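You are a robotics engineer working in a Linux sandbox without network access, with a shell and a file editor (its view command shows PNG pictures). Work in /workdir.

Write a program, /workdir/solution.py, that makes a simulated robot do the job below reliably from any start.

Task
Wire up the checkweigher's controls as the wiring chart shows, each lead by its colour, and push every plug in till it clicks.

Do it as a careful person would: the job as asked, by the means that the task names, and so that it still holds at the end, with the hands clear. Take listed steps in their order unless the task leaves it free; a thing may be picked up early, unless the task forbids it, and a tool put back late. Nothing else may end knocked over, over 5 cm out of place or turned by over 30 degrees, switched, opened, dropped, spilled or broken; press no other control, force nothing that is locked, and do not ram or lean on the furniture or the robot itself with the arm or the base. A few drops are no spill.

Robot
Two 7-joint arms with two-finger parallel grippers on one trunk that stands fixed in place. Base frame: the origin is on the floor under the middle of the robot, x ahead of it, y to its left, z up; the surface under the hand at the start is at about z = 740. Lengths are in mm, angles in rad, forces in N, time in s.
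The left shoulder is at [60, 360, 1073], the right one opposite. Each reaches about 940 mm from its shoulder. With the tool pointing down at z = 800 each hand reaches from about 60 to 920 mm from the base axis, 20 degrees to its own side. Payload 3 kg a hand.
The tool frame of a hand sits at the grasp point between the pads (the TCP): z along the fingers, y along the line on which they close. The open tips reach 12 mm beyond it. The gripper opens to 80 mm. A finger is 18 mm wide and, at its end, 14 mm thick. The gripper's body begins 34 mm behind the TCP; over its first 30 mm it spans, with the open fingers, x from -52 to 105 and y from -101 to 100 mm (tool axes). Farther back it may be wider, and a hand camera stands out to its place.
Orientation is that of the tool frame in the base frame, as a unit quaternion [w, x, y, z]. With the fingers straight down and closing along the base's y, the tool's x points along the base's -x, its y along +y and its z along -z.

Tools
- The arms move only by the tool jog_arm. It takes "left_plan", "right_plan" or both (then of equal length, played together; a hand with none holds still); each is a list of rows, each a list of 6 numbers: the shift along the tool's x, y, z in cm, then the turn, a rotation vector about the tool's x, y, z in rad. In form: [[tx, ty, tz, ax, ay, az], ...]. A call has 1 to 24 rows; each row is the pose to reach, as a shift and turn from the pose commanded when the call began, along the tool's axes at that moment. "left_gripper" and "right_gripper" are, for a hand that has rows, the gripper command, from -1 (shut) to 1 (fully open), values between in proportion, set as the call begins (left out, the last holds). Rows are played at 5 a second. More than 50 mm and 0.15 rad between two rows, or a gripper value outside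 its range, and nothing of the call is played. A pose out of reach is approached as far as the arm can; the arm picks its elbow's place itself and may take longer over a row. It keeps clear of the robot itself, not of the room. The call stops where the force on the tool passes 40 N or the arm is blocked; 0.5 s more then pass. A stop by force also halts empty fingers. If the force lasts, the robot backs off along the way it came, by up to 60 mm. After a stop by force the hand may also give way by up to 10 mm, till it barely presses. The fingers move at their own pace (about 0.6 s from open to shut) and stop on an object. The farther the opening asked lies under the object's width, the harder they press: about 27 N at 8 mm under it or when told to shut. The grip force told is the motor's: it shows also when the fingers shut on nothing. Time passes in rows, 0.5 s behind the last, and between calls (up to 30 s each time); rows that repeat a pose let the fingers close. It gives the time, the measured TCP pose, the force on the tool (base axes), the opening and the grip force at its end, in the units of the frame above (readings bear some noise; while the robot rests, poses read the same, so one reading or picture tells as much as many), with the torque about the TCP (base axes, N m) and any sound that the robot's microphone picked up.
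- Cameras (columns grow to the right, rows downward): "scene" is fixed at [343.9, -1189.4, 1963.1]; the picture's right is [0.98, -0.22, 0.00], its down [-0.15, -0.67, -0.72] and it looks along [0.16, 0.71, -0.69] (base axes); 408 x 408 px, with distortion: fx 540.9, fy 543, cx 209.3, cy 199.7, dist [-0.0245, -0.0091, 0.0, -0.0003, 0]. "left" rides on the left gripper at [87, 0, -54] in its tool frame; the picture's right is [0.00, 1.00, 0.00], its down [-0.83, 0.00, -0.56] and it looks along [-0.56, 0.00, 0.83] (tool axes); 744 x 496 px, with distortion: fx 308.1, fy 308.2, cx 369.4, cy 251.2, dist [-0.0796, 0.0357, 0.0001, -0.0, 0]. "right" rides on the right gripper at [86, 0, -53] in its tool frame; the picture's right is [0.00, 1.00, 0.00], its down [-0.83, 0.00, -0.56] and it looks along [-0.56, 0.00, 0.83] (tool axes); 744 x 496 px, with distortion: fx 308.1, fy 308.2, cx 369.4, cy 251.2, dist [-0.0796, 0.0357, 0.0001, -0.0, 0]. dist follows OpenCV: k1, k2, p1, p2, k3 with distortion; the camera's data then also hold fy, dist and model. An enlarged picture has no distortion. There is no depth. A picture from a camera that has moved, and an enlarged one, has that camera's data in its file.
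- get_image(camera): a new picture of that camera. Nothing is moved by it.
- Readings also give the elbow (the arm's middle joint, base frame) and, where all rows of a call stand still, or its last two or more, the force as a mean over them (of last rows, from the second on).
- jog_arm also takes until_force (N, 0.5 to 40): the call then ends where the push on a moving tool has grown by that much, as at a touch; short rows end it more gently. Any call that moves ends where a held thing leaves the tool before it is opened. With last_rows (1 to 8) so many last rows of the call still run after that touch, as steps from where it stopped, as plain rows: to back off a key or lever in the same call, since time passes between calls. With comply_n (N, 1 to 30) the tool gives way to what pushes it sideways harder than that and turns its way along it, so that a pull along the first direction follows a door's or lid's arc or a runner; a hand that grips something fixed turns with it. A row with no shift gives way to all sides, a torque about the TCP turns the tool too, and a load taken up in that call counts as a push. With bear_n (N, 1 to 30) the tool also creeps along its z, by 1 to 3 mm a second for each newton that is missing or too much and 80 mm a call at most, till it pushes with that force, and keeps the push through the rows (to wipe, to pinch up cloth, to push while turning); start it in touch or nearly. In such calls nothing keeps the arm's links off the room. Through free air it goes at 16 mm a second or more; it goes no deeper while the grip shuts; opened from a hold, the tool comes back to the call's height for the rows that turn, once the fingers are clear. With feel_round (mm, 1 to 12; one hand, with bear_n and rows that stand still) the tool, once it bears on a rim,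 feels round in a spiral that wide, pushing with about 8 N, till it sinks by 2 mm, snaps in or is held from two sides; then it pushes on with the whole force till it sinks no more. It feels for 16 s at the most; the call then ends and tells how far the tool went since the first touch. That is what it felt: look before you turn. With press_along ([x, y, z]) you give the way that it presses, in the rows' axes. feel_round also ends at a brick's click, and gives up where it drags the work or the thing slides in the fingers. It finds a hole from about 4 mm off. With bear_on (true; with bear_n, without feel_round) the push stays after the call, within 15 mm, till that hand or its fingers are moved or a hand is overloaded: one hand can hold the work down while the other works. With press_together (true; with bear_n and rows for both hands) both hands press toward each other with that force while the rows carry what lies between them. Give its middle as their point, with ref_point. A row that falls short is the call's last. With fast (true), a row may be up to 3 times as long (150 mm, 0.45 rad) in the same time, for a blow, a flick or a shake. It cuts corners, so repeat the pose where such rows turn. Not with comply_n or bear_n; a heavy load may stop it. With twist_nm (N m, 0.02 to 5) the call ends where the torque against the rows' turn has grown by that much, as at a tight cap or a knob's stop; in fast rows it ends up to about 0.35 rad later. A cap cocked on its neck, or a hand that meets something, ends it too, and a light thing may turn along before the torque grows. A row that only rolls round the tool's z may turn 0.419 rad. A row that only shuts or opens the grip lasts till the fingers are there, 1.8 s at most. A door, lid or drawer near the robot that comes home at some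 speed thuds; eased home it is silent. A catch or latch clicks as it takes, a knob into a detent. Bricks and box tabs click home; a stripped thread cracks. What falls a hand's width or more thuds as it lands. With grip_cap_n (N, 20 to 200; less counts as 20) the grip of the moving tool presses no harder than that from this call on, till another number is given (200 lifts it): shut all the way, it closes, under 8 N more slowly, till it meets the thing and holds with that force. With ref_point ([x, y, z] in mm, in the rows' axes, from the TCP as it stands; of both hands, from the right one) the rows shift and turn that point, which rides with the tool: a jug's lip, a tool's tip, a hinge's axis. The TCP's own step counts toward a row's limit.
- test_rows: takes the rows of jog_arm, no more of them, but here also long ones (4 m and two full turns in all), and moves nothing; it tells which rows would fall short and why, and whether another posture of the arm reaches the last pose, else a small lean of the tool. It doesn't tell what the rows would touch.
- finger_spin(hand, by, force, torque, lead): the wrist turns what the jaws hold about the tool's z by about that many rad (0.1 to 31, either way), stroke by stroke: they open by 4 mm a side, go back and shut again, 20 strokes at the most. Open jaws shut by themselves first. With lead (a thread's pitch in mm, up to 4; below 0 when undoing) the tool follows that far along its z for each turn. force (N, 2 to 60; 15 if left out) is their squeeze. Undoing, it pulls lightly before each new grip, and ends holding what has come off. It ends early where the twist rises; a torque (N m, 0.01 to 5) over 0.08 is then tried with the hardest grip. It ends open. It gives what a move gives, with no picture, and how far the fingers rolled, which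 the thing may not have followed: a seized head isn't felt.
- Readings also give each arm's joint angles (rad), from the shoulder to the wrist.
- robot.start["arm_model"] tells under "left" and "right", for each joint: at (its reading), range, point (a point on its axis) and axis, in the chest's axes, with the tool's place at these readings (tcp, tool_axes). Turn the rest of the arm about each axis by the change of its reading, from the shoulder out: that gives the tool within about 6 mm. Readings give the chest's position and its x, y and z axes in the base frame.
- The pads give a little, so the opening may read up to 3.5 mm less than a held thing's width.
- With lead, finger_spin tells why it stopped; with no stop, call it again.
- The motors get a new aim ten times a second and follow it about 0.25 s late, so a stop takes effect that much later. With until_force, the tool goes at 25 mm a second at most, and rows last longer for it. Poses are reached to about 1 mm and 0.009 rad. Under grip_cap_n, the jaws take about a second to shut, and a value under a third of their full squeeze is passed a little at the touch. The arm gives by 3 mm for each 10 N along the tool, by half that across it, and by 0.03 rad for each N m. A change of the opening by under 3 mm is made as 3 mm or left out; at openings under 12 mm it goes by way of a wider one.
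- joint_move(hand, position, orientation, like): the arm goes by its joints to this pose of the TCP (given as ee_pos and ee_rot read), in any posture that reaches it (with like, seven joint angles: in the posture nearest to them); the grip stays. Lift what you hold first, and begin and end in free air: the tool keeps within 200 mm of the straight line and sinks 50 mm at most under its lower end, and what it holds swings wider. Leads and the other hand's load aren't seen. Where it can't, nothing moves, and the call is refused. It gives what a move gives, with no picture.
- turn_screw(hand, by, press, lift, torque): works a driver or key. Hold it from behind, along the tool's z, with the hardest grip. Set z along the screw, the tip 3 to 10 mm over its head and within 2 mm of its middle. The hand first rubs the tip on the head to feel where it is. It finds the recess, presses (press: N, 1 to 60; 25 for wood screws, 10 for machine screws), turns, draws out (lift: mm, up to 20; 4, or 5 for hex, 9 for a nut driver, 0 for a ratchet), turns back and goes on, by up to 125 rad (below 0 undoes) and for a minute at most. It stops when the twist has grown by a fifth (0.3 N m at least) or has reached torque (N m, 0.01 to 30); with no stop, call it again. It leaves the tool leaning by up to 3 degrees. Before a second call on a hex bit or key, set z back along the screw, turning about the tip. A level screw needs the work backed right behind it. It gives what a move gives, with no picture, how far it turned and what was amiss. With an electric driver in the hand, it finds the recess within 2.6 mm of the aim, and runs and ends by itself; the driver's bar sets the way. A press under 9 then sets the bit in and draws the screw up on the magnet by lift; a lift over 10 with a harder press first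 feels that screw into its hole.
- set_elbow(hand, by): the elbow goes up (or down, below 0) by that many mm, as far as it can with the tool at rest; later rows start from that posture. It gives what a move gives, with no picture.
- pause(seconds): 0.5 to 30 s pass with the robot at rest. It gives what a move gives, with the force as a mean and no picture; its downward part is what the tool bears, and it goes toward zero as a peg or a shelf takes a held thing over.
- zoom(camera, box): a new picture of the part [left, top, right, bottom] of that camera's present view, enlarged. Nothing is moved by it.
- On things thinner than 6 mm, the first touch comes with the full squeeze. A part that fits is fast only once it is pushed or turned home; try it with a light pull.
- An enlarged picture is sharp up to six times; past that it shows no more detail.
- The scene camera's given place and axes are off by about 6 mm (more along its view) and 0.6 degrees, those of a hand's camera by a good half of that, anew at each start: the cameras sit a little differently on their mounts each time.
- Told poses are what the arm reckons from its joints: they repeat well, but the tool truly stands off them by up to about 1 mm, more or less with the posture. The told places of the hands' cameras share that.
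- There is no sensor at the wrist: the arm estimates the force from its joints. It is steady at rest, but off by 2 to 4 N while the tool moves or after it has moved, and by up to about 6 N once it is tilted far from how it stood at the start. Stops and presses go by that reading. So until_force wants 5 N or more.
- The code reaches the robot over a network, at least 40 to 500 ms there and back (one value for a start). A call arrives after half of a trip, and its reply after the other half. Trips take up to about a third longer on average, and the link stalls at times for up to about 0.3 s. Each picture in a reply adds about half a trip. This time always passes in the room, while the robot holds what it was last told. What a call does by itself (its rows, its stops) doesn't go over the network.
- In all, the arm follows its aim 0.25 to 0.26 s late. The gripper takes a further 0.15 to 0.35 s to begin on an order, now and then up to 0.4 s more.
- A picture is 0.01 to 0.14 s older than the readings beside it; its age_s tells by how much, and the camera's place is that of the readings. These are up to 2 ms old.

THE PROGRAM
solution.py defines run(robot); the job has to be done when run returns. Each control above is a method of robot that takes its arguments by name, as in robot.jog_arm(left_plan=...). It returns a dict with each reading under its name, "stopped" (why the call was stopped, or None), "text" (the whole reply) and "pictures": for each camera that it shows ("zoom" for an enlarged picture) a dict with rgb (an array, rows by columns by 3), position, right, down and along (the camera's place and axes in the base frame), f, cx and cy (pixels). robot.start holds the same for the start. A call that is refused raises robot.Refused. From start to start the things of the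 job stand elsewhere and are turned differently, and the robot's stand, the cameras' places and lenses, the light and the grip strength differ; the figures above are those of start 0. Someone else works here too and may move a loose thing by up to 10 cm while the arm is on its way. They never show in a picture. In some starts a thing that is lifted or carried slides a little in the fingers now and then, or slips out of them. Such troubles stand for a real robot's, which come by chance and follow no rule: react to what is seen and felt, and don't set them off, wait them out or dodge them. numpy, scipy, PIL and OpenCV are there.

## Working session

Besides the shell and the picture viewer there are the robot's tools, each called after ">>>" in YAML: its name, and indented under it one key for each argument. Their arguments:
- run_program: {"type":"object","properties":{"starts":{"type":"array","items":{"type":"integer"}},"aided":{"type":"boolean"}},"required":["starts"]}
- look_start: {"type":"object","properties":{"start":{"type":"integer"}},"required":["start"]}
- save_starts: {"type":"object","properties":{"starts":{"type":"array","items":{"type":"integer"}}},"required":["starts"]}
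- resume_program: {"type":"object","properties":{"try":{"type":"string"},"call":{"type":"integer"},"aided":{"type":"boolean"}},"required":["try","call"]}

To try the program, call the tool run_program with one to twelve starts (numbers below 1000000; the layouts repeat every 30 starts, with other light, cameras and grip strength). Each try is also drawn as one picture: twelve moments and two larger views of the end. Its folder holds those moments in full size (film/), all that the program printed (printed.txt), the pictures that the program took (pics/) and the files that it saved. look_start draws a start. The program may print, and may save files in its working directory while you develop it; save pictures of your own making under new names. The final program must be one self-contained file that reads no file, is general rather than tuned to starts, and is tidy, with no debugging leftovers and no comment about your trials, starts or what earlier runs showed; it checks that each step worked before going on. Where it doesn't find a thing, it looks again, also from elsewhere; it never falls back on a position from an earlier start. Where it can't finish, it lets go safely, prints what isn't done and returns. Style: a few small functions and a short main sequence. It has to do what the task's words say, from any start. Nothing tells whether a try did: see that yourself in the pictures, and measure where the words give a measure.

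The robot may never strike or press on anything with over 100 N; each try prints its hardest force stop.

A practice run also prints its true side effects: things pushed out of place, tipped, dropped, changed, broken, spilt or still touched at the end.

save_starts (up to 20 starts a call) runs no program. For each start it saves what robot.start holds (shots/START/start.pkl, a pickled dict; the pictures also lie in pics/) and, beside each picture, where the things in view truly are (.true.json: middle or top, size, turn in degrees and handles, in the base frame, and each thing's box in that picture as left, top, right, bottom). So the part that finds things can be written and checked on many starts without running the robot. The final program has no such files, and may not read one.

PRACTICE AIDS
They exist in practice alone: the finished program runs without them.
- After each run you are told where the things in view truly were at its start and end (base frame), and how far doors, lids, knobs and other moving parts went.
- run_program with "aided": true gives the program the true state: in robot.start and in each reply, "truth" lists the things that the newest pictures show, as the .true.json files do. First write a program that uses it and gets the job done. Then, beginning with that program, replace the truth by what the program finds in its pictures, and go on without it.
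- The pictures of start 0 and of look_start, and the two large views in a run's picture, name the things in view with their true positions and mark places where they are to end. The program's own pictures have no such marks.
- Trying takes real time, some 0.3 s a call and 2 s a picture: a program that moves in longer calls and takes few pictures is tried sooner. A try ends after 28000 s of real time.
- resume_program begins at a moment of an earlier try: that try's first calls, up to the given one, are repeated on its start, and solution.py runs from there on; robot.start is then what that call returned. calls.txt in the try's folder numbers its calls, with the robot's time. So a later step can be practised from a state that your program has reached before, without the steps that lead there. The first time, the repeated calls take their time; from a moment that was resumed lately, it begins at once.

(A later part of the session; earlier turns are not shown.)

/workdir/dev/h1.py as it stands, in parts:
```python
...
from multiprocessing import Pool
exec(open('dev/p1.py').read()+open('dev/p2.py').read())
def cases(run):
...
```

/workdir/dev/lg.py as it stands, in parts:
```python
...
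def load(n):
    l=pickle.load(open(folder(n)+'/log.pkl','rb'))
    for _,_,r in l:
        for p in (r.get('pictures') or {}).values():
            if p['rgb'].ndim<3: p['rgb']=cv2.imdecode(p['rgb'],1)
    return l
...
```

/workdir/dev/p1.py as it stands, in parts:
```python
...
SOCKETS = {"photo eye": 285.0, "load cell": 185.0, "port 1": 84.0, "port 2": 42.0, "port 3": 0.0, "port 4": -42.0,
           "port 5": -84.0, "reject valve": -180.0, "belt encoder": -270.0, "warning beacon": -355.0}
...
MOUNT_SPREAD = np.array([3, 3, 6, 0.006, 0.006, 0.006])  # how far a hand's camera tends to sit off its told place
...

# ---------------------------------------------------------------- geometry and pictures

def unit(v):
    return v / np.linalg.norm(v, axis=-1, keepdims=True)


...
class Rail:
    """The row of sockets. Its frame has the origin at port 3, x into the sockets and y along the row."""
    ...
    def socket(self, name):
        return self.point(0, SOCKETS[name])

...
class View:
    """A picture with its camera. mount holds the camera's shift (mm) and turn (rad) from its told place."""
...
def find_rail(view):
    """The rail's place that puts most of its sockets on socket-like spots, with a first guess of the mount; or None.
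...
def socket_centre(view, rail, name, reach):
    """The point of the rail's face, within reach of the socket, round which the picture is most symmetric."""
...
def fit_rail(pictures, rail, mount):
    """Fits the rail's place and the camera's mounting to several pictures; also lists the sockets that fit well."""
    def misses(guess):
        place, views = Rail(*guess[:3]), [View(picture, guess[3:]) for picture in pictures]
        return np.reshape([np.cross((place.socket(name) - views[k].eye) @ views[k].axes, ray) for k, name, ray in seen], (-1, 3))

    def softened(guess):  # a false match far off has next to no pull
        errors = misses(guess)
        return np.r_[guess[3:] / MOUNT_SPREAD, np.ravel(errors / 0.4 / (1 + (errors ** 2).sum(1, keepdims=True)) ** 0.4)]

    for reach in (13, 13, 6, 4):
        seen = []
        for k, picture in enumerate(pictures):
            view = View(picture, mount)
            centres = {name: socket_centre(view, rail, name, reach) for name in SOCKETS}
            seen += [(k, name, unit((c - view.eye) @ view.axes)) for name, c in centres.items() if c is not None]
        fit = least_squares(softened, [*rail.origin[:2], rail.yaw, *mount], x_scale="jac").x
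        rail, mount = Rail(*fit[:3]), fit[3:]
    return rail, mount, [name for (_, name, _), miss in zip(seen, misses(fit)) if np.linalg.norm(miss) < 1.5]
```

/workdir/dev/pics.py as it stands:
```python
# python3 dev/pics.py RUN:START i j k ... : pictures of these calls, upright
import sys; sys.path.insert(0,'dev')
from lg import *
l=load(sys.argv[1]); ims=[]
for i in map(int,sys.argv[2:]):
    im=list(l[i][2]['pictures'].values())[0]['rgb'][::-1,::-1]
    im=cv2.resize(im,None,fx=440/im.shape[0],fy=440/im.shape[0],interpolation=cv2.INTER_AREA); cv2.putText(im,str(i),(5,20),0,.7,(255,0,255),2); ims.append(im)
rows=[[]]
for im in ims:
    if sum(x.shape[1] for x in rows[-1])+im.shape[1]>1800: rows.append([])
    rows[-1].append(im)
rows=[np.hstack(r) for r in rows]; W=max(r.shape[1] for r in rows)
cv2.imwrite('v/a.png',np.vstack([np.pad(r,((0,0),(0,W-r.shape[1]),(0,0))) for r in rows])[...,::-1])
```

View /workdir/v/a.png

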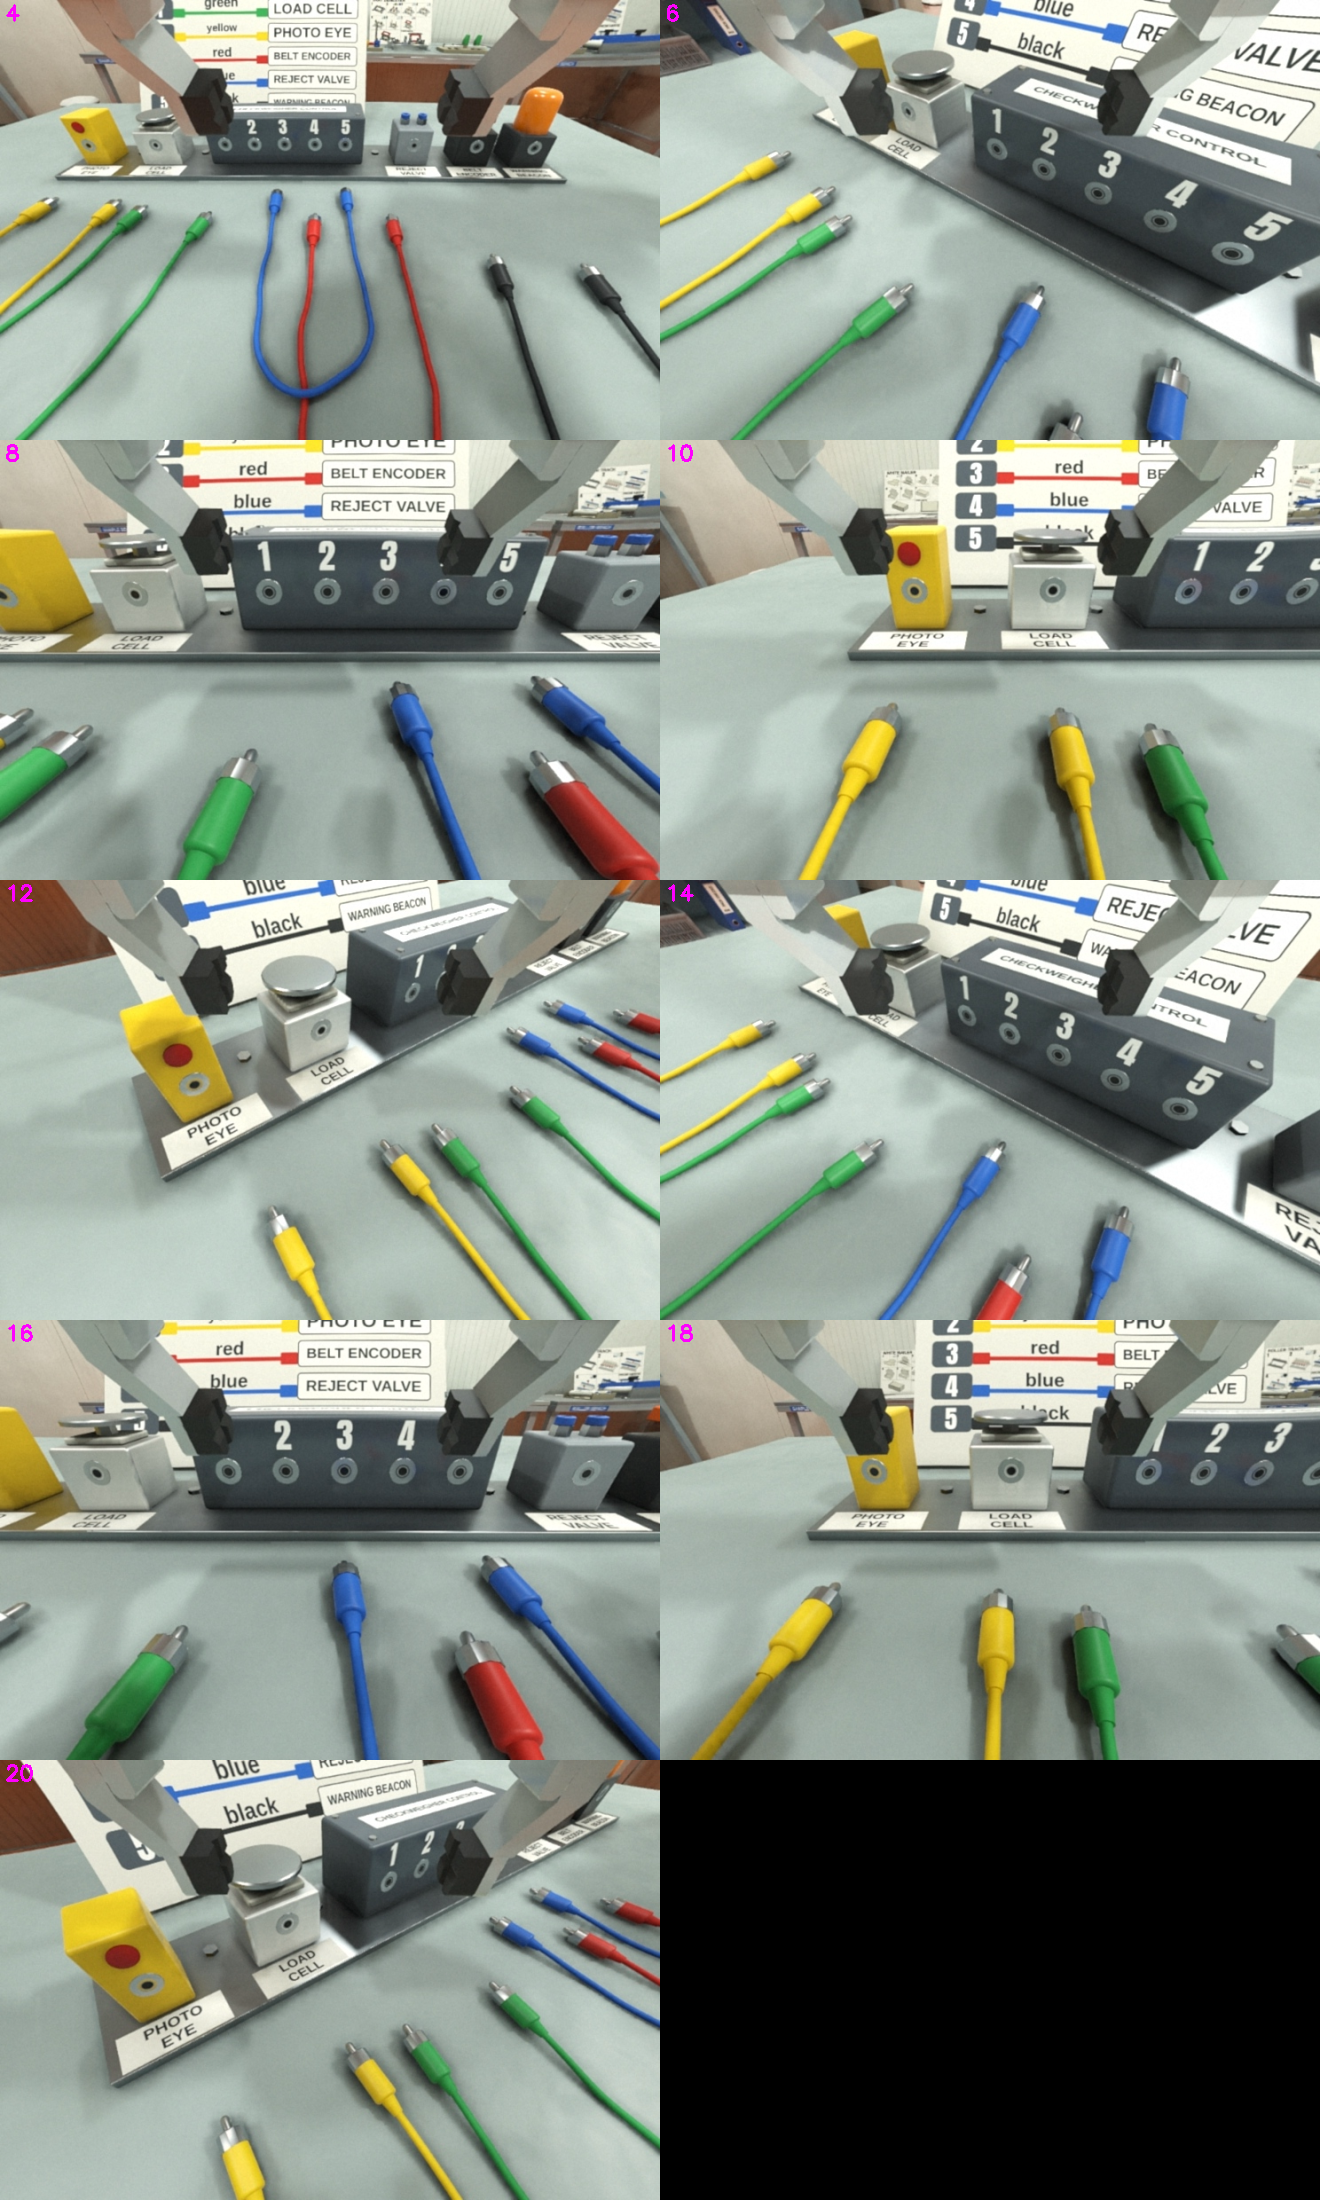

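```bash
cd /workdir; cat > dev/c1.py <<'EOF'
import sys; sys.path.insert(0,'dev')
from lg import *
src=open('dev/p1.py').read().replace('''        rail, mount = Rail(*fit[:3]), fit[3:]
''','''        rail, mount = Rail(*fit[:3]), fit[3:]
        print(reach,fit.round(3),len(seen),[(k,n[:6],round(float(np.linalg.norm(m)),1)) for (k,n,_),m in zip(seen,misses(fit))], 'cost',(softened(fit)**2).sum())
''')
exec(src)
np.set_printoptions(precision=3,suppress=True,linewidth=200)
l=load(sys.argv[1])
rail,mount=find_rail(View(l[4][2]['pictures']['left'])); print(rail.origin,rail.yaw,mount)
P=[l[i][2]['pictures']['left'] for i in range(6,21,2)]
fit_rail(P[:4],rail,mount); print(); fit_rail(P,rail,mount); print()
fit_rail(P[:4],Rail(760,130,0),np.zeros(6)); print(); fit_rail(P,Rail(760,130,0),np.zeros(6))
EOF
python3 dev/c1.py 24:106
```

```text
[758.5 124.  779.7] 0.0 [ 0.015 -2.368  1.842  0.     0.     0.   ]
13 [758.181 127.79   -0.434   2.993  -0.978   0.866   0.002  -0.001   0.004] 20 [(0, 'load c', 0.2), (0, 'port 1', 0.0), (0, 'port 2', 0.2), (0, 'port 3', 0.1), (0, 'port 4', 0.2), (0, 'port 5', 0.2), (1, 'load c', 0.4), (1, 'port 1', 0.2), (1, 'port 2', 0.2), (1, 'port 3', 0.2), (1, 'port 4', 0.1), (1, 'port 5', 0.2), (1, 'reject', 0.3), (2, 'photo ', 0.1), (2, 'load c', 0.1), (2, 'port 1', 0.1), (2, 'port 2', 0.2), (3, 'photo ', 3.5), (3, 'load c', 3.4), (3, 'port 1', 3.2)] cost 33.81219596168154
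13 [758.179 127.794  -0.432   2.988  -0.985   0.863   0.002  -0.001   0.004] 20 [(0, 'load c', 0.2), (0, 'port 1', 0.0), (0, 'port 2', 0.2), (0, 'port 3', 0.1), (0, 'port 4', 0.2), (0, 'port 5', 0.2), (1, 'load c', 0.4), (1, 'port 1', 0.2), (1, 'port 2', 0.2), (1, 'port 3', 0.2), (1, 'port 4', 0.1), (1, 'port 5', 0.2), (1, 'reject', 0.3), (2, 'photo ', 0.1), (2, 'load c', 0.1), (2, 'port 1', 0.1), (2, 'port 2', 0.2), (3, 'photo ', 3.5), (3, 'load c', 3.4), (3, 'port 1', 3.2)] cost 33.79545183082295
6 [758.178 127.794  -0.432   2.989  -0.985   0.863   0.002  -0.001   0.004] 20 [(0, 'load c', 0.2), (0, 'port 1', 0.0), (0, 'port 2', 0.2), (0, 'port 3', 0.1), (0, 'port 4', 0.2), (0, 'port 5', 0.2), (1, 'load c', 0.4), (1, 'port 1', 0.2), (1, 'port 2', 0.2), (1, 'port 3', 0.2), (1, 'port 4', 0.1), (1, 'port 5', 0.2), (1, 'reject', 0.3), (2, 'photo ', 0.1), (2, 'load c', 0.1), (2, 'port 1', 0.1), (2, 'port 2', 0.2), (3, 'photo ', 3.5), (3, 'load c', 3.4), (3, 'port 1', 3.2)] cost 33.79518020098533
4 [757.963 128.107  -0.38    3.316  -1.112   0.676   0.002  -0.      0.004] 17 [(0, 'load c', 0.2), (0, 'port 1', 0.0), (0, 'port 2', 0.1), (0, 'port 3', 0.1), (0, 'port 4', 0.1), (0, 'port 5', 0.0), (1, 'load c', 0.3), (1, 'port 1', 0.2), (1, 'port 2', 0.2), (1, 'port 3', 0.1), (1, 'port 4', 0.0), (1, 'port 5', 0.1), (1, 'reject', 0.2), (2, 'photo ', 0.2), (2, 'load c', 0.2), (2, 'port 1', 0.1), (2, 'port 2', 0.1)] cost 4.38642280495433

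13 [760.793 124.465  -0.416  -0.81    0.919   3.068   0.007   0.001   0.004] 41 [(0, 'load c', 0.4), (0, 'port 1', 0.8), (0, 'port 2', 1.4), (0, 'port 3', 1.7), (0, 'port 4', 2.1), (0, 'port 5', 2.4), (1, 'load c', 0.8), (1, 'port 1', 0.6), (1, 'port 2', 0.6), (1, 'port 3', 0.5), (1, 'port 4', 0.4), (1, 'port 5', 0.5), (1, 'reject', 0.6), (2, 'photo ', 0.3), (2, 'load c', 0.3), (2, 'port 1', 0.3), (2, 'port 2', 0.2), (3, 'photo ', 0.9), (3, 'load c', 0.4), (3, 'port 1', 0.2), (4, 'port 1', 1.1), (4, 'port 2', 1.4), (4, 'port 3', 1.9), (4, 'port 4', 2.3), (4, 'port 5', 2.6), (5, 'load c', 0.3), (5, 'port 1', 0.5), (5, 'port 2', 0.5), (5, 'port 3', 0.4), (5, 'port 4', 0.3), (5, 'port 5', 0.3), (5, 'reject', 0.2), (6, 'photo ', 0.2), (6, 'load c', 0.1), (6, 'port 1', 0.2), (6, 'port 2', 0.2), (6, 'port 3', 0.2), (7, 'photo ', 1.3), (7, 'load c', 0.6), (7, 'port 1', 0.3), (7, 'port 2', 0.3)] cost 95.13323716187864
13 [760.796 124.46   -0.414  -0.813   0.909   3.071   0.007   0.001   0.004] 41 [(0, 'load c', 0.4), (0, 'port 1', 0.8), (0, 'port 2', 1.4), (0, 'port 3', 1.7), (0, 'port 4', 2.2), (0, 'port 5', 2.4), (1, 'load c', 0.8), (1, 'port 1', 0.6), (1, 'port 2', 0.6), (1, 'port 3', 0.5), (1, 'port 4', 0.4), (1, 'port 5', 0.5), (1, 'reject', 0.6), (2, 'photo ', 0.3), (2, 'load c', 0.3), (2, 'port 1', 0.3), (2, 'port 2', 0.2), (3, 'photo ', 0.9), (3, 'load c', 0.4), (3, 'port 1', 0.2), (4, 'port 1', 1.1), (4, 'port 2', 1.4), (4, 'port 3', 1.9), (4, 'port 4', 2.3), (4, 'port 5', 2.6), (5, 'load c', 0.3), (5, 'port 1', 0.5), (5, 'port 2', 0.5), (5, 'port 3', 0.4), (5, 'port 4', 0.3), (5, 'port 5', 0.3), (5, 'reject', 0.2), (6, 'photo ', 0.2), (6, 'load c', 0.1), (6, 'port 1', 0.2), (6, 'port 2', 0.2), (6, 'port 3', 0.2), (7, 'photo ', 1.3), (7, 'load c', 0.6), (7, 'port 1', 0.3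), (7, 'port 2', 0.3)] cost 95.17879975370468
6 [760.793 124.463  -0.415  -0.809   0.91    3.068   0.007   0.001   0.004] 41 [(0, 'load c', 0.4), (0, 'port 1', 0.8), (0, 'port 2', 1.4), (0, 'port 3', 1.7), (0, 'port 4', 2.2), (0, 'port 5', 2.4), (1, 'load c', 0.8), (1, 'port 1', 0.6), (1, 'port 2', 0.6), (1, 'port 3', 0.5), (1, 'port 4', 0.4), (1, 'port 5', 0.5), (1, 'reject', 0.6), (2, 'photo ', 0.3), (2, 'load c', 0.3), (2, 'port 1', 0.3), (2, 'port 2', 0.2), (3, 'photo ', 0.9), (3, 'load c', 0.4), (3, 'port 1', 0.2), (4, 'port 1', 1.1), (4, 'port 2', 1.4), (4, 'port 3', 1.9), (4, 'port 4', 2.3), (4, 'port 5', 2.6), (5, 'load c', 0.3), (5, 'port 1', 0.5), (5, 'port 2', 0.5), (5, 'port 3', 0.4), (5, 'port 4', 0.3), (5, 'port 5', 0.3), (5, 'reject', 0.2), (6, 'photo ', 0.2), (6, 'load c', 0.1), (6, 'port 1', 0.2), (6, 'port 2', 0.2), (6, 'port 3', 0.2), (7, 'photo ', 1.3), (7, 'load c', 0.7), (7, 'port 1', 0.3), (7, 'port 2', 0.3)] cost 95.15956699759737
4 [760.794 124.463  -0.415  -0.81    0.911   3.068   0.007   0.001   0.004] 41 [(0, 'load c', 0.4), (0, 'port 1', 0.8), (0, 'port 2', 1.4), (0, 'port 3', 1.7), (0, 'port 4', 2.2), (0, 'port 5', 2.4), (1, 'load c', 0.8), (1, 'port 1', 0.6), (1, 'port 2', 0.6), (1, 'port 3', 0.5), (1, 'port 4', 0.4), (1, 'port 5', 0.5), (1, 'reject', 0.6), (2, 'photo ', 0.3), (2, 'load c', 0.3), (2, 'port 1', 0.3), (2, 'port 2', 0.2), (3, 'photo ', 0.9), (3, 'load c', 0.4), (3, 'port 1', 0.2), (4, 'port 1', 1.1), (4, 'port 2', 1.4), (4, 'port 3', 1.9), (4, 'port 4', 2.3), (4, 'port 5', 2.6), (5, 'load c', 0.3), (5, 'port 1', 0.5), (5, 'port 2', 0.5), (5, 'port 3', 0.4), (5, 'port 4', 0.3), (5, 'port 5', 0.3), (5, 'reject', 0.2), (6, 'photo ', 0.2), (6, 'load c', 0.1), (6, 'port 1', 0.2), (6, 'port 2', 0.2), (6, 'port 3', 0.2), (7, 'photo ',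 1.3), (7, 'load c', 0.7), (7, 'port 1', 0.3), (7, 'port 2', 0.3)] cost 95.21119659599938

13 [758.168 127.798  -0.433   2.921  -0.953   0.854   0.003  -0.      0.004] 21 [(0, 'load c', 0.2), (0, 'port 1', 0.0), (0, 'port 2', 0.1), (0, 'port 3', 0.1), (0, 'port 4', 0.2), (0, 'port 5', 0.2), (1, 'load c', 0.3), (1, 'port 1', 0.2), (1, 'port 2', 0.3), (1, 'port 3', 0.2), (1, 'port 4', 0.1), (1, 'port 5', 0.2), (1, 'reject', 0.3), (2, 'photo ', 0.1), (2, 'load c', 0.0), (2, 'port 1', 0.1), (2, 'port 2', 0.1), (2, 'port 3', 0.2), (3, 'photo ', 3.5), (3, 'load c', 3.4), (3, 'port 1', 3.2)] cost 34.06830391181778
13 [758.181 127.793  -0.433   2.989  -0.988   0.864   0.002  -0.001   0.004] 20 [(0, 'load c', 0.2), (0, 'port 1', 0.0), (0, 'port 2', 0.2), (0, 'port 3', 0.1), (0, 'port 4', 0.2), (0, 'port 5', 0.2), (1, 'load c', 0.4), (1, 'port 1', 0.2), (1, 'port 2', 0.2), (1, 'port 3', 0.2), (1, 'port 4', 0.1), (1, 'port 5', 0.2), (1, 'reject', 0.3), (2, 'photo ', 0.1), (2, 'load c', 0.1), (2, 'port 1', 0.1), (2, 'port 2', 0.2), (3, 'photo ', 3.5), (3, 'load c', 3.4), (3, 'port 1', 3.2)] cost 33.81269001677908
6 [758.179 127.794  -0.432   2.988  -0.985   0.863   0.002  -0.001   0.004] 20 [(0, 'load c', 0.2), (0, 'port 1', 0.0), (0, 'port 2', 0.2), (0, 'port 3', 0.1), (0, 'port 4', 0.2), (0, 'port 5', 0.2), (1, 'load c', 0.4), (1, 'port 1', 0.2), (1, 'port 2', 0.2), (1, 'port 3', 0.2), (1, 'port 4', 0.1), (1, 'port 5', 0.2), (1, 'reject', 0.3), (2, 'photo ', 0.1), (2, 'load c', 0.1), (2, 'port 1', 0.1), (2, 'port 2', 0.2), (3, 'photo ', 3.5), (3, 'load c', 3.4), (3, 'port 1', 3.2)] cost 33.795412653335696
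4 [757.964 128.107  -0.38    3.316  -1.112   0.676   0.002  -0.      0.004] 17 [(0, 'load c', 0.2), (0, 'port 1', 0.0), (0, 'port 2', 0.1), (0, 'port 3', 0.1), (0, 'port 4', 0.1), (0, 'port 5', 0.0), (1, 'load c', 0.3), (1, 'port 1', 0.2), (1, 'port 2', 0.2), (1, 'port 3', 0.1), (1, 'port 4', 0.0), (1, 'port 5', 0.1), (1, 'reject', 0.2), (2, 'photo ', 0.2), (2, 'load c', 0.2), (2, 'port 1', 0.1), (2, 'port 2', 0.1)] cost 4.386501960367636

13 [760.808 124.447  -0.417  -0.802   0.919   3.084   0.007   0.      0.004] 42 [(0, 'load c', 0.4), (0, 'port 1', 0.8), (0, 'port 2', 1.4), (0, 'port 3', 1.8), (0, 'port 4', 2.2), (0, 'port 5', 2.5), (1, 'load c', 0.8), (1, 'port 1', 0.6), (1, 'port 2', 0.6), (1, 'port 3', 0.5), (1, 'port 4', 0.4), (1, 'port 5', 0.5), (1, 'reject', 0.6), (2, 'photo ', 0.3), (2, 'load c', 0.3), (2, 'port 1', 0.3), (2, 'port 2', 0.2), (2, 'port 3', 0.1), (3, 'photo ', 0.9), (3, 'load c', 0.3), (3, 'port 1', 0.2), (4, 'port 1', 1.1), (4, 'port 2', 1.4), (4, 'port 3', 1.9), (4, 'port 4', 2.4), (4, 'port 5', 2.6), (5, 'load c', 0.3), (5, 'port 1', 0.5), (5, 'port 2', 0.5), (5, 'port 3', 0.4), (5, 'port 4', 0.3), (5, 'port 5', 0.3), (5, 'reject', 0.2), (6, 'photo ', 0.2), (6, 'load c', 0.1), (6, 'port 1', 0.2), (6, 'port 2', 0.2), (6, 'port 3', 0.2), (7, 'photo ', 1.3), (7, 'load c', 0.6), (7, 'port 1', 0.3), (7, 'port 2', 0.3)] cost 95.1493450006441
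13 [760.797 124.462  -0.414  -0.811   0.905   3.075   0.007   0.001   0.004] 41 [(0, 'load c', 0.4), (0, 'port 1', 0.8), (0, 'port 2', 1.4), (0, 'port 3', 1.8), (0, 'port 4', 2.2), (0, 'port 5', 2.4), (1, 'load c', 0.8), (1, 'port 1', 0.6), (1, 'port 2', 0.6), (1, 'port 3', 0.5), (1, 'port 4', 0.4), (1, 'port 5', 0.5), (1, 'reject', 0.6), (2, 'photo ', 0.3), (2, 'load c', 0.3), (2, 'port 1', 0.3), (2, 'port 2', 0.2), (3, 'photo ', 0.9), (3, 'load c', 0.4), (3, 'port 1', 0.2), (4, 'port 1', 1.1), (4, 'port 2', 1.4), (4, 'port 3', 1.9), (4, 'port 4', 2.3), (4, 'port 5', 2.6), (5, 'load c', 0.3), (5, 'port 1', 0.5), (5, 'port 2', 0.5), (5, 'port 3', 0.4), (5, 'port 4', 0.3), (5, 'port 5', 0.3), (5, 'reject', 0.2), (6, 'photo ', 0.2), (6, 'load c', 0.1), (6, 'port 1', 0.2), (6, 'port 2', 0.2), (6, 'port 3', 0.2), (7, 'photo ', 1.3), (7, 'load c', 0.6), (7, 'port 1', 0.3), (7, 'port 2', 0.3)] cost 95.1649355211143
6 [760.793 124.463  -0.415  -0.809   0.91    3.068   0.007   0.001   0.004] 41 [(0, 'load c', 0.4), (0, 'port 1', 0.8), (0, 'port 2', 1.4), (0, 'port 3', 1.7), (0, 'port 4', 2.2), (0, 'port 5', 2.4), (1, 'load c', 0.8), (1, 'port 1', 0.6), (1, 'port 2', 0.6), (1, 'port 3', 0.5), (1, 'port 4', 0.4), (1, 'port 5', 0.5), (1, 'reject', 0.6), (2, 'photo ', 0.3), (2, 'load c', 0.3), (2, 'port 1', 0.3), (2, 'port 2', 0.2), (3, 'photo ', 0.9), (3, 'load c', 0.4), (3, 'port 1', 0.2), (4, 'port 1', 1.1), (4, 'port 2', 1.4), (4, 'port 3', 1.9), (4, 'port 4', 2.3), (4, 'port 5', 2.6), (5, 'load c', 0.3), (5, 'port 1', 0.5), (5, 'port 2', 0.5), (5, 'port 3', 0.4), (5, 'port 4', 0.3), (5, 'port 5', 0.3), (5, 'reject', 0.2), (6, 'photo ', 0.2), (6, 'load c', 0.1), (6, 'port 1', 0.2), (6, 'port 2', 0.2), (6, 'port 3', 0.2), (7, 'photo ', 1.3), (7, 'load c', 0.7), (7, 'port 1', 0.3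), (7, 'port 2', 0.3)] cost 95.1574635895868
4 [760.794 124.463  -0.415  -0.81    0.911   3.068   0.007   0.001   0.004] 41 [(0, 'load c', 0.4), (0, 'port 1', 0.8), (0, 'port 2', 1.4), (0, 'port 3', 1.7), (0, 'port 4', 2.2), (0, 'port 5', 2.4), (1, 'load c', 0.8), (1, 'port 1', 0.6), (1, 'port 2', 0.6), (1, 'port 3', 0.5), (1, 'port 4', 0.4), (1, 'port 5', 0.5), (1, 'reject', 0.6), (2, 'photo ', 0.3), (2, 'load c', 0.3), (2, 'port 1', 0.3), (2, 'port 2', 0.2), (3, 'photo ', 0.9), (3, 'load c', 0.4), (3, 'port 1', 0.2), (4, 'port 1', 1.1), (4, 'port 2', 1.4), (4, 'port 3', 1.9), (4, 'port 4', 2.3), (4, 'port 5', 2.6), (5, 'load c', 0.3), (5, 'port 1', 0.5), (5, 'port 2', 0.5), (5, 'port 3', 0.4), (5, 'port 4', 0.3), (5, 'port 5', 0.3), (5, 'reject', 0.2), (6, 'photo ', 0.2), (6, 'load c', 0.1), (6, 'port 1', 0.2), (6, 'port 2', 0.2), (6, 'port 3', 0.2), (7, 'photo ', 1.3), (7, 'load c', 0.7), (7, 'port 1', 0.3), (7, 'port 2', 0.3)] cost 95.21093989811146
```

```bash
cd /workdir; cat > dev/c2.py <<'EOF'
import sys; sys.path.insert(0,'dev')
from lg import *
exec(open('dev/p1.py').read())
np.set_printoptions(precision=3,suppress=True,linewidth=200)
l=load(sys.argv[1])
P=[l[i][2]['pictures']['left'] for i in range(6,21,2)]
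print({k:v for k,v in P[0].items() if k!='rgb'})
rail,mount=Rail(760,130,0),np.zeros(6)
seen=[]
for k,p in enumerate(P):
    v=View(p); r=l[6+2*k][2]
    print(k,p['position'],p.get('age_s'),l[5+2*k][2]['left_ee_pos'],r['left_ee_pos'],r['left_joint angles'])
    for n in SOCKETS:
        c=socket_centre(v,rail,n,13)
        if c is not None: seen.append((k,n,unit((c-v.eye)@v.axes))); print('   ',n,(c-rail.socket(n))[1:])
def misses(g):
    pl,vs=Rail(*g[:3]),[View(p,g[3:9]) for p in P]
    pl.origin[2]+=g[9]
    return np.array([np.cross((pl.socket(n)-vs[k].eye)@vs[k].axes,r) for k,n,r in seen])
for w,wz in ((1,100),(0.01,100),(0.01,0.01)):
    f=least_squares(lambda g:np.r_[w*g[3:9]/MOUNT_SPREAD,wz*g[9],misses(g).ravel()/0.4],[760,130,0,0,0,0,0,0,0,0],x_scale='jac')
    print(f.x,2*f.cost); print(np.linalg.norm(misses(f.x),axis=1).round(1))
EOF
python3 dev/c2.py 24:106
```

```text
{'position': array([613.6, 111.1, 914.4]), 'right': array([-0.575,  0.818,  0.002]), 'down': array([0.635, 0.445, 0.632]), 'along': array([ 0.516,  0.364, -0.775]), 'f': 308.1, 'cx': 369.4, 'cy': 251.2, 'fy': 308.2, 'dist': array([-0.08 ,  0.036,  0.   , -0.   ,  0.   ]), 'model': 'radial', 'age_s': 0.065}Traceback (most recent call last):
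  File "/workdir/dev/c2.py", line 12, in <module>
    print(k,p['position'],p.get('age_s'),l[5+2*k][2]['left_ee_pos'],r['left_ee_pos'],r['left_joint angles'])
                                                                    ~^^^^^^^^^^^^^^^
KeyError: 'left_ee_pos'
```

```bash
cd /workdir; python3 - <<'EOF'
s=open('dev/c2.py').read()
s=s.replace("r=l[6+2*k][2]","r=l[5+2*k][2]").replace("l[5+2*k][2]['left_ee_pos'],r['left_ee_pos']","r['left_ee_pos'],r['left_ee_rot'],np.round((np.array(p['position'])-r['left_ee_pos'])@Rotation.from_quat(np.roll(r['left_ee_rot'],-1)).as_matrix(),1)")
open('dev/c2.py','w').write(s)
EOF
python3 dev/c2.py 24:106; python3 -c "
import sys; sys.path.insert(0,'dev')
from lg import *
l=load('24:106'); print(l[6][2].keys(), l[6][2]['text'])"
```

```text
{'position': array([613.6, 111.1, 914.4]), 'right': array([-0.575,  0.818,  0.002]), 'down': array([0.635, 0.445, 0.632]), 'along': array([ 0.516,  0.364, -0.775]), 'f': 308.1, 'cx': 369.4, 'cy': 251.2, 'fy': 308.2, 'dist': array([-0.08 ,  0.036,  0.   , -0.   ,  0.   ]), 'model': 'radial', 'age_s': 0.065}
0 [613.6 111.1 914.4] 0.065 [688.0, 163.8, 869.1] [0.041, -0.301, 0.953, 0.014] [ 86.9  -0.3 -53. ] [0.072, 0.581, 0.262, 1.824, -0.323, 0.726, 1.141]
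    load cell [-5.307  2.68 ]
    port 1 [-4.529  2.365]
    port 2 [-4.151  2.385]
    port 3 [-4.002  2.307]
    port 4 [-3.842  2.187]
    port 5 [-3.776  1.983]
1 [567.2 163.5 841.4] 0.096 [668.4, 164.1, 829.4] [0.216, 0.001, 0.976, 0.002] [ 86.7  -0.7 -53.6] [0.211, 0.567, 0.03, 2.059, -0.915, 0.147, 1.115]
    load cell [-4.145  0.59 ]
    port 1 [-4.748  1.106]
    port 2 [-5.081  1.174]
    port 3 [-5.386  1.192]
    port 4 [-5.819  1.306]
    port 5 [-6.347  1.277]
    reject valve [-7.908  1.343]
2 [567.1 353.8 840.7] 0.066 [668.0, 354.1, 828.9] [0.216, 0.0, 0.976, 0.002] [ 86.5  -0.2 -53.3] [-0.201, 0.531, 0.091, 2.185, -0.878, -0.009, 0.747]
    photo eye [-4.774  1.645]
    load cell [-4.98   1.812]
    port 1 [-5.648  1.965]
    port 2 [-6.156  2.068]
    port 3 [-6.565  2.306]
3 [612.9 405.6 915.9] 0.064 [687.4, 353.6, 869.7] [0.04, 0.301, 0.953, -0.014] [ 86.6  -0.4 -53.7] [-0.717, 0.642, 0.756, 1.95, -0.581, 0.71, -0.246]
    photo eye [-3.187  4.643]
    load cell [-2.773  4.509]
    port 1 [-3.074  4.39 ]
4 [613.6  81.6 914.8] 0.067 [687.9, 133.9, 869.0] [0.041, -0.3, 0.953, 0.013] [ 86.6  -0.3 -53.4] [-0.065, 0.649, 0.473, 1.768, -0.501, 0.789, 1.283]
    port 1 [-4.781  3.549]
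    port 2 [-4.519  3.507]
    port 3 [-4.19   3.529]
    port 4 [-3.863  3.531]
    port 5 [-3.675  3.378]
5 [566.8 133.5 841.3] 0.088 [667.8, 134.0, 829.5] [0.216, -0.001, 0.976, 0.0] [ 86.6  -0.3 -53.3] [0.049, 0.609, 0.255, 1.995, -1.117, 0.269, 1.279]
    load cell [-4.195  1.079]
    port 1 [-4.688  1.573]
    port 2 [-4.852  1.639]
    port 3 [-5.116  1.734]
    port 4 [-5.411  1.841]
    port 5 [-6.023  1.903]
    reject valve [-7.403  1.935]
6 [566.6 323.7 841.3] 0.076 [668.3, 324.0, 829.8] [0.217, -0.001, 0.976, 0.0] [ 87.2  -0.1 -53.5] [-0.279, 0.546, 0.215, 2.142, -1.127, 0.068, 0.995]
    photo eye [-4.473  1.719]
    load cell [-4.809  1.906]
    port 1 [-5.578  2.197]
    port 2 [-5.994  2.281]
    port 3 [-6.456  2.384]
7 [613.7 376.4 915.5] 0.063 [687.8, 324.1, 869.5] [0.04, 0.302, 0.952, -0.015] [ 86.4  -0.2 -53.6] [-0.714, 0.677, 0.81, 1.939, -0.644, 0.735, -0.166]
    photo eye [-3.133  4.541]
    load cell [-2.704  4.458]
    port 1 [-2.934  4.367]
    port 2 [-3.127  4.387]
[760.118 126.177  -0.57    0.575   0.376   2.427   0.007   0.001   0.004  -0.001] 174.38454406983857
[1.  0.7 0.7 0.8 1.  1.3 1.  0.9 0.9 0.9 0.7 0.7 0.7 0.6 0.8 0.7 0.7 0.4 1.  0.7 0.6 0.5 0.6 1.  1.3 1.5 0.4 0.7 0.7 0.7 0.5 0.5 0.1 0.5 0.6 0.7 0.6 0.4 1.4 0.9 0.8 0.8]
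[760.123 126.206  -0.576   0.634   0.617   2.388   0.008   0.001   0.004  -0.001] 172.2525024475876
[1.1 0.7 0.7 0.8 1.  1.2 0.9 0.9 0.9 0.9 0.7 0.6 0.7 0.6 0.8 0.8 0.7 0.4 1.  0.7 0.6 0.4 0.6 1.  1.3 1.6 0.4 0.7 0.7 0.7 0.5 0.5 0.1 0.5 0.6 0.7 0.6 0.4 1.4 0.9 0.8 0.8]
[760.16  125.659  -0.519   0.392  -3.566   5.363   0.005  -0.      0.005  -4.664] 116.4864543117463
[1.  0.8 0.7 0.7 0.7 0.8 0.8 0.7 0.7 0.6 0.4 0.3 0.6 0.4 0.4 0.3 0.3 0.1 1.3 0.4 0.4 0.3 0.4 0.6 0.8 0.9 0.6 0.9 0.8 0.7 0.5 0.5 0.3 0.  0.3 0.4 0.3 0.2 1.8 0.8 0.3 0.4]
dict_keys(['stopped', 'text', 'taken', 'pictures']) taken
```

```bash
cd /workdir; python3 dev/lg.py 24:106 59 68 | cut -c1-200; python3 dev/lg.py 24:106 104 112 | cut -c1-200; python3 dev/pics.py 24:106 45 67 86 105 111 221; cp v/a.png v/b.png; python3 dev/pics.py 24:76 45 67 86 105 111 221 2>/dev/null; grep -h "cal\|held" runs/024_start76/dbg.txt
```

```text
59 zoom {'camera': 'left', 'box': [303, 114, 439, 251]}
60 135.6 7 {'left_gripper': np.float64(-0.42500000000000004)} [662.3, 127.0, 784.9] [2.3, -1.4, -0.4] 22.9  [] []
61 137.6 7 {'until_force': 7} [662.7, 126.9, 759.9] [-0.1, 0.0, -0.5] 22.9  [] []
62 138.8 3 {'until_force': 7} [662.3, 127.5, 756.0] [0.5, -1.2, 0.4] 22.9  [] []
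63 140.2 2 {'left_gripper': -1.0} [662.3, 127.5, 755.9] [0.6, -1.3, 0.3] 13.3  [] []
64 142.1 6 {} [641.5, 120.0, 774.9] [1.4, -0.2, -1.0] 13.3  [] []
65 143.3 3 {} [641.9, 120.0, 817.2] [1.9, -1.1, -1.2] 13.3  [] []
66 145.3 7 {} [704.1, 82.8, 817.9] [1.9, -0.8, -1.0] 13.3  [] []
67 zoom {'camera': 'left', 'box': [301, 293, 443, 434]}
68 146.7 1 {} [704.2, 82.8, 817.9] [2.0, -0.8, -1.2] 13.3  [] []
104 202.6 8 {} [704.7, 83.1, 818.4] [0.6, -0.8, -1.6] 13.5  [] []
105 zoom {'camera': 'left', 'box': [301, 293, 443, 434]}
106 205.3 7 {} [722.9, 85.1, 789.8] [0.6, -0.5, -0.9] 13.5  [] []
107 206.1 1 {} [724.6, 85.2, 791.1] [0.3, -1.2, -0.7] 13.5  [] []
108 208.3 8 {} [733.1, 85.3, 785.8] [-30.7, 3.4, -2.8] 13.5  [] []
109 210.1 6 {} [711.8, 85.7, 789.9] [1.5, -0.7, -1.4] 13.5  [] []
110 211.7 5 {} [704.6, 82.9, 817.9] [1.9, -0.2, -1.4] 13.5  [] []
111 zoom {'camera': 'left', 'box': [301, 293, 443, 434]}
112 214.6 8 {} [728.7, 85.4, 790.3] [0.0, 0.6, -1.0] 13.5  [] []
#12 cal left [759.7 130.3 779.7] 0.08 [-0.359, -0.967, 2.758, -0.001, 0.005, 0.001] 20 0.00
#22 cal right [760.5 129.9 779.7] -0.05 [-1.948, 0.644, 3.623, -0.001, 0.005, 0.0] 21 0.00
#37   held [0.2 0.1 0.1] 0.41 0.58 13.60 blue
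#59   held [0.7 -0.1 -0.1] 0.42 0.55 13.60 blue
#80   held [0.0 -0.1 0.4] 0.53 0.54 13.60 green
#110   held [-0.6 0.1 0.4] -0.19 0.55 13.60 green
#131   held [0.3 0.1 0.2] 0.30 0.57 13.60 yellow
#173   held [-0.8 0.2 -1.6] -0.28 0.51 13.60 yellow
#194   held [-0.6 -0.0 -0.2] 0.90 0.52 13.60 red
#216   held [1.4 0.3 -0.4] 0.39 0.58 13.30 red
#237   held [1.4 0.6 -0.4] 0.52 0.51 13.30 black
#257   held [0.6 0.4 0.1] 0.79 0.52 13.60 black
```

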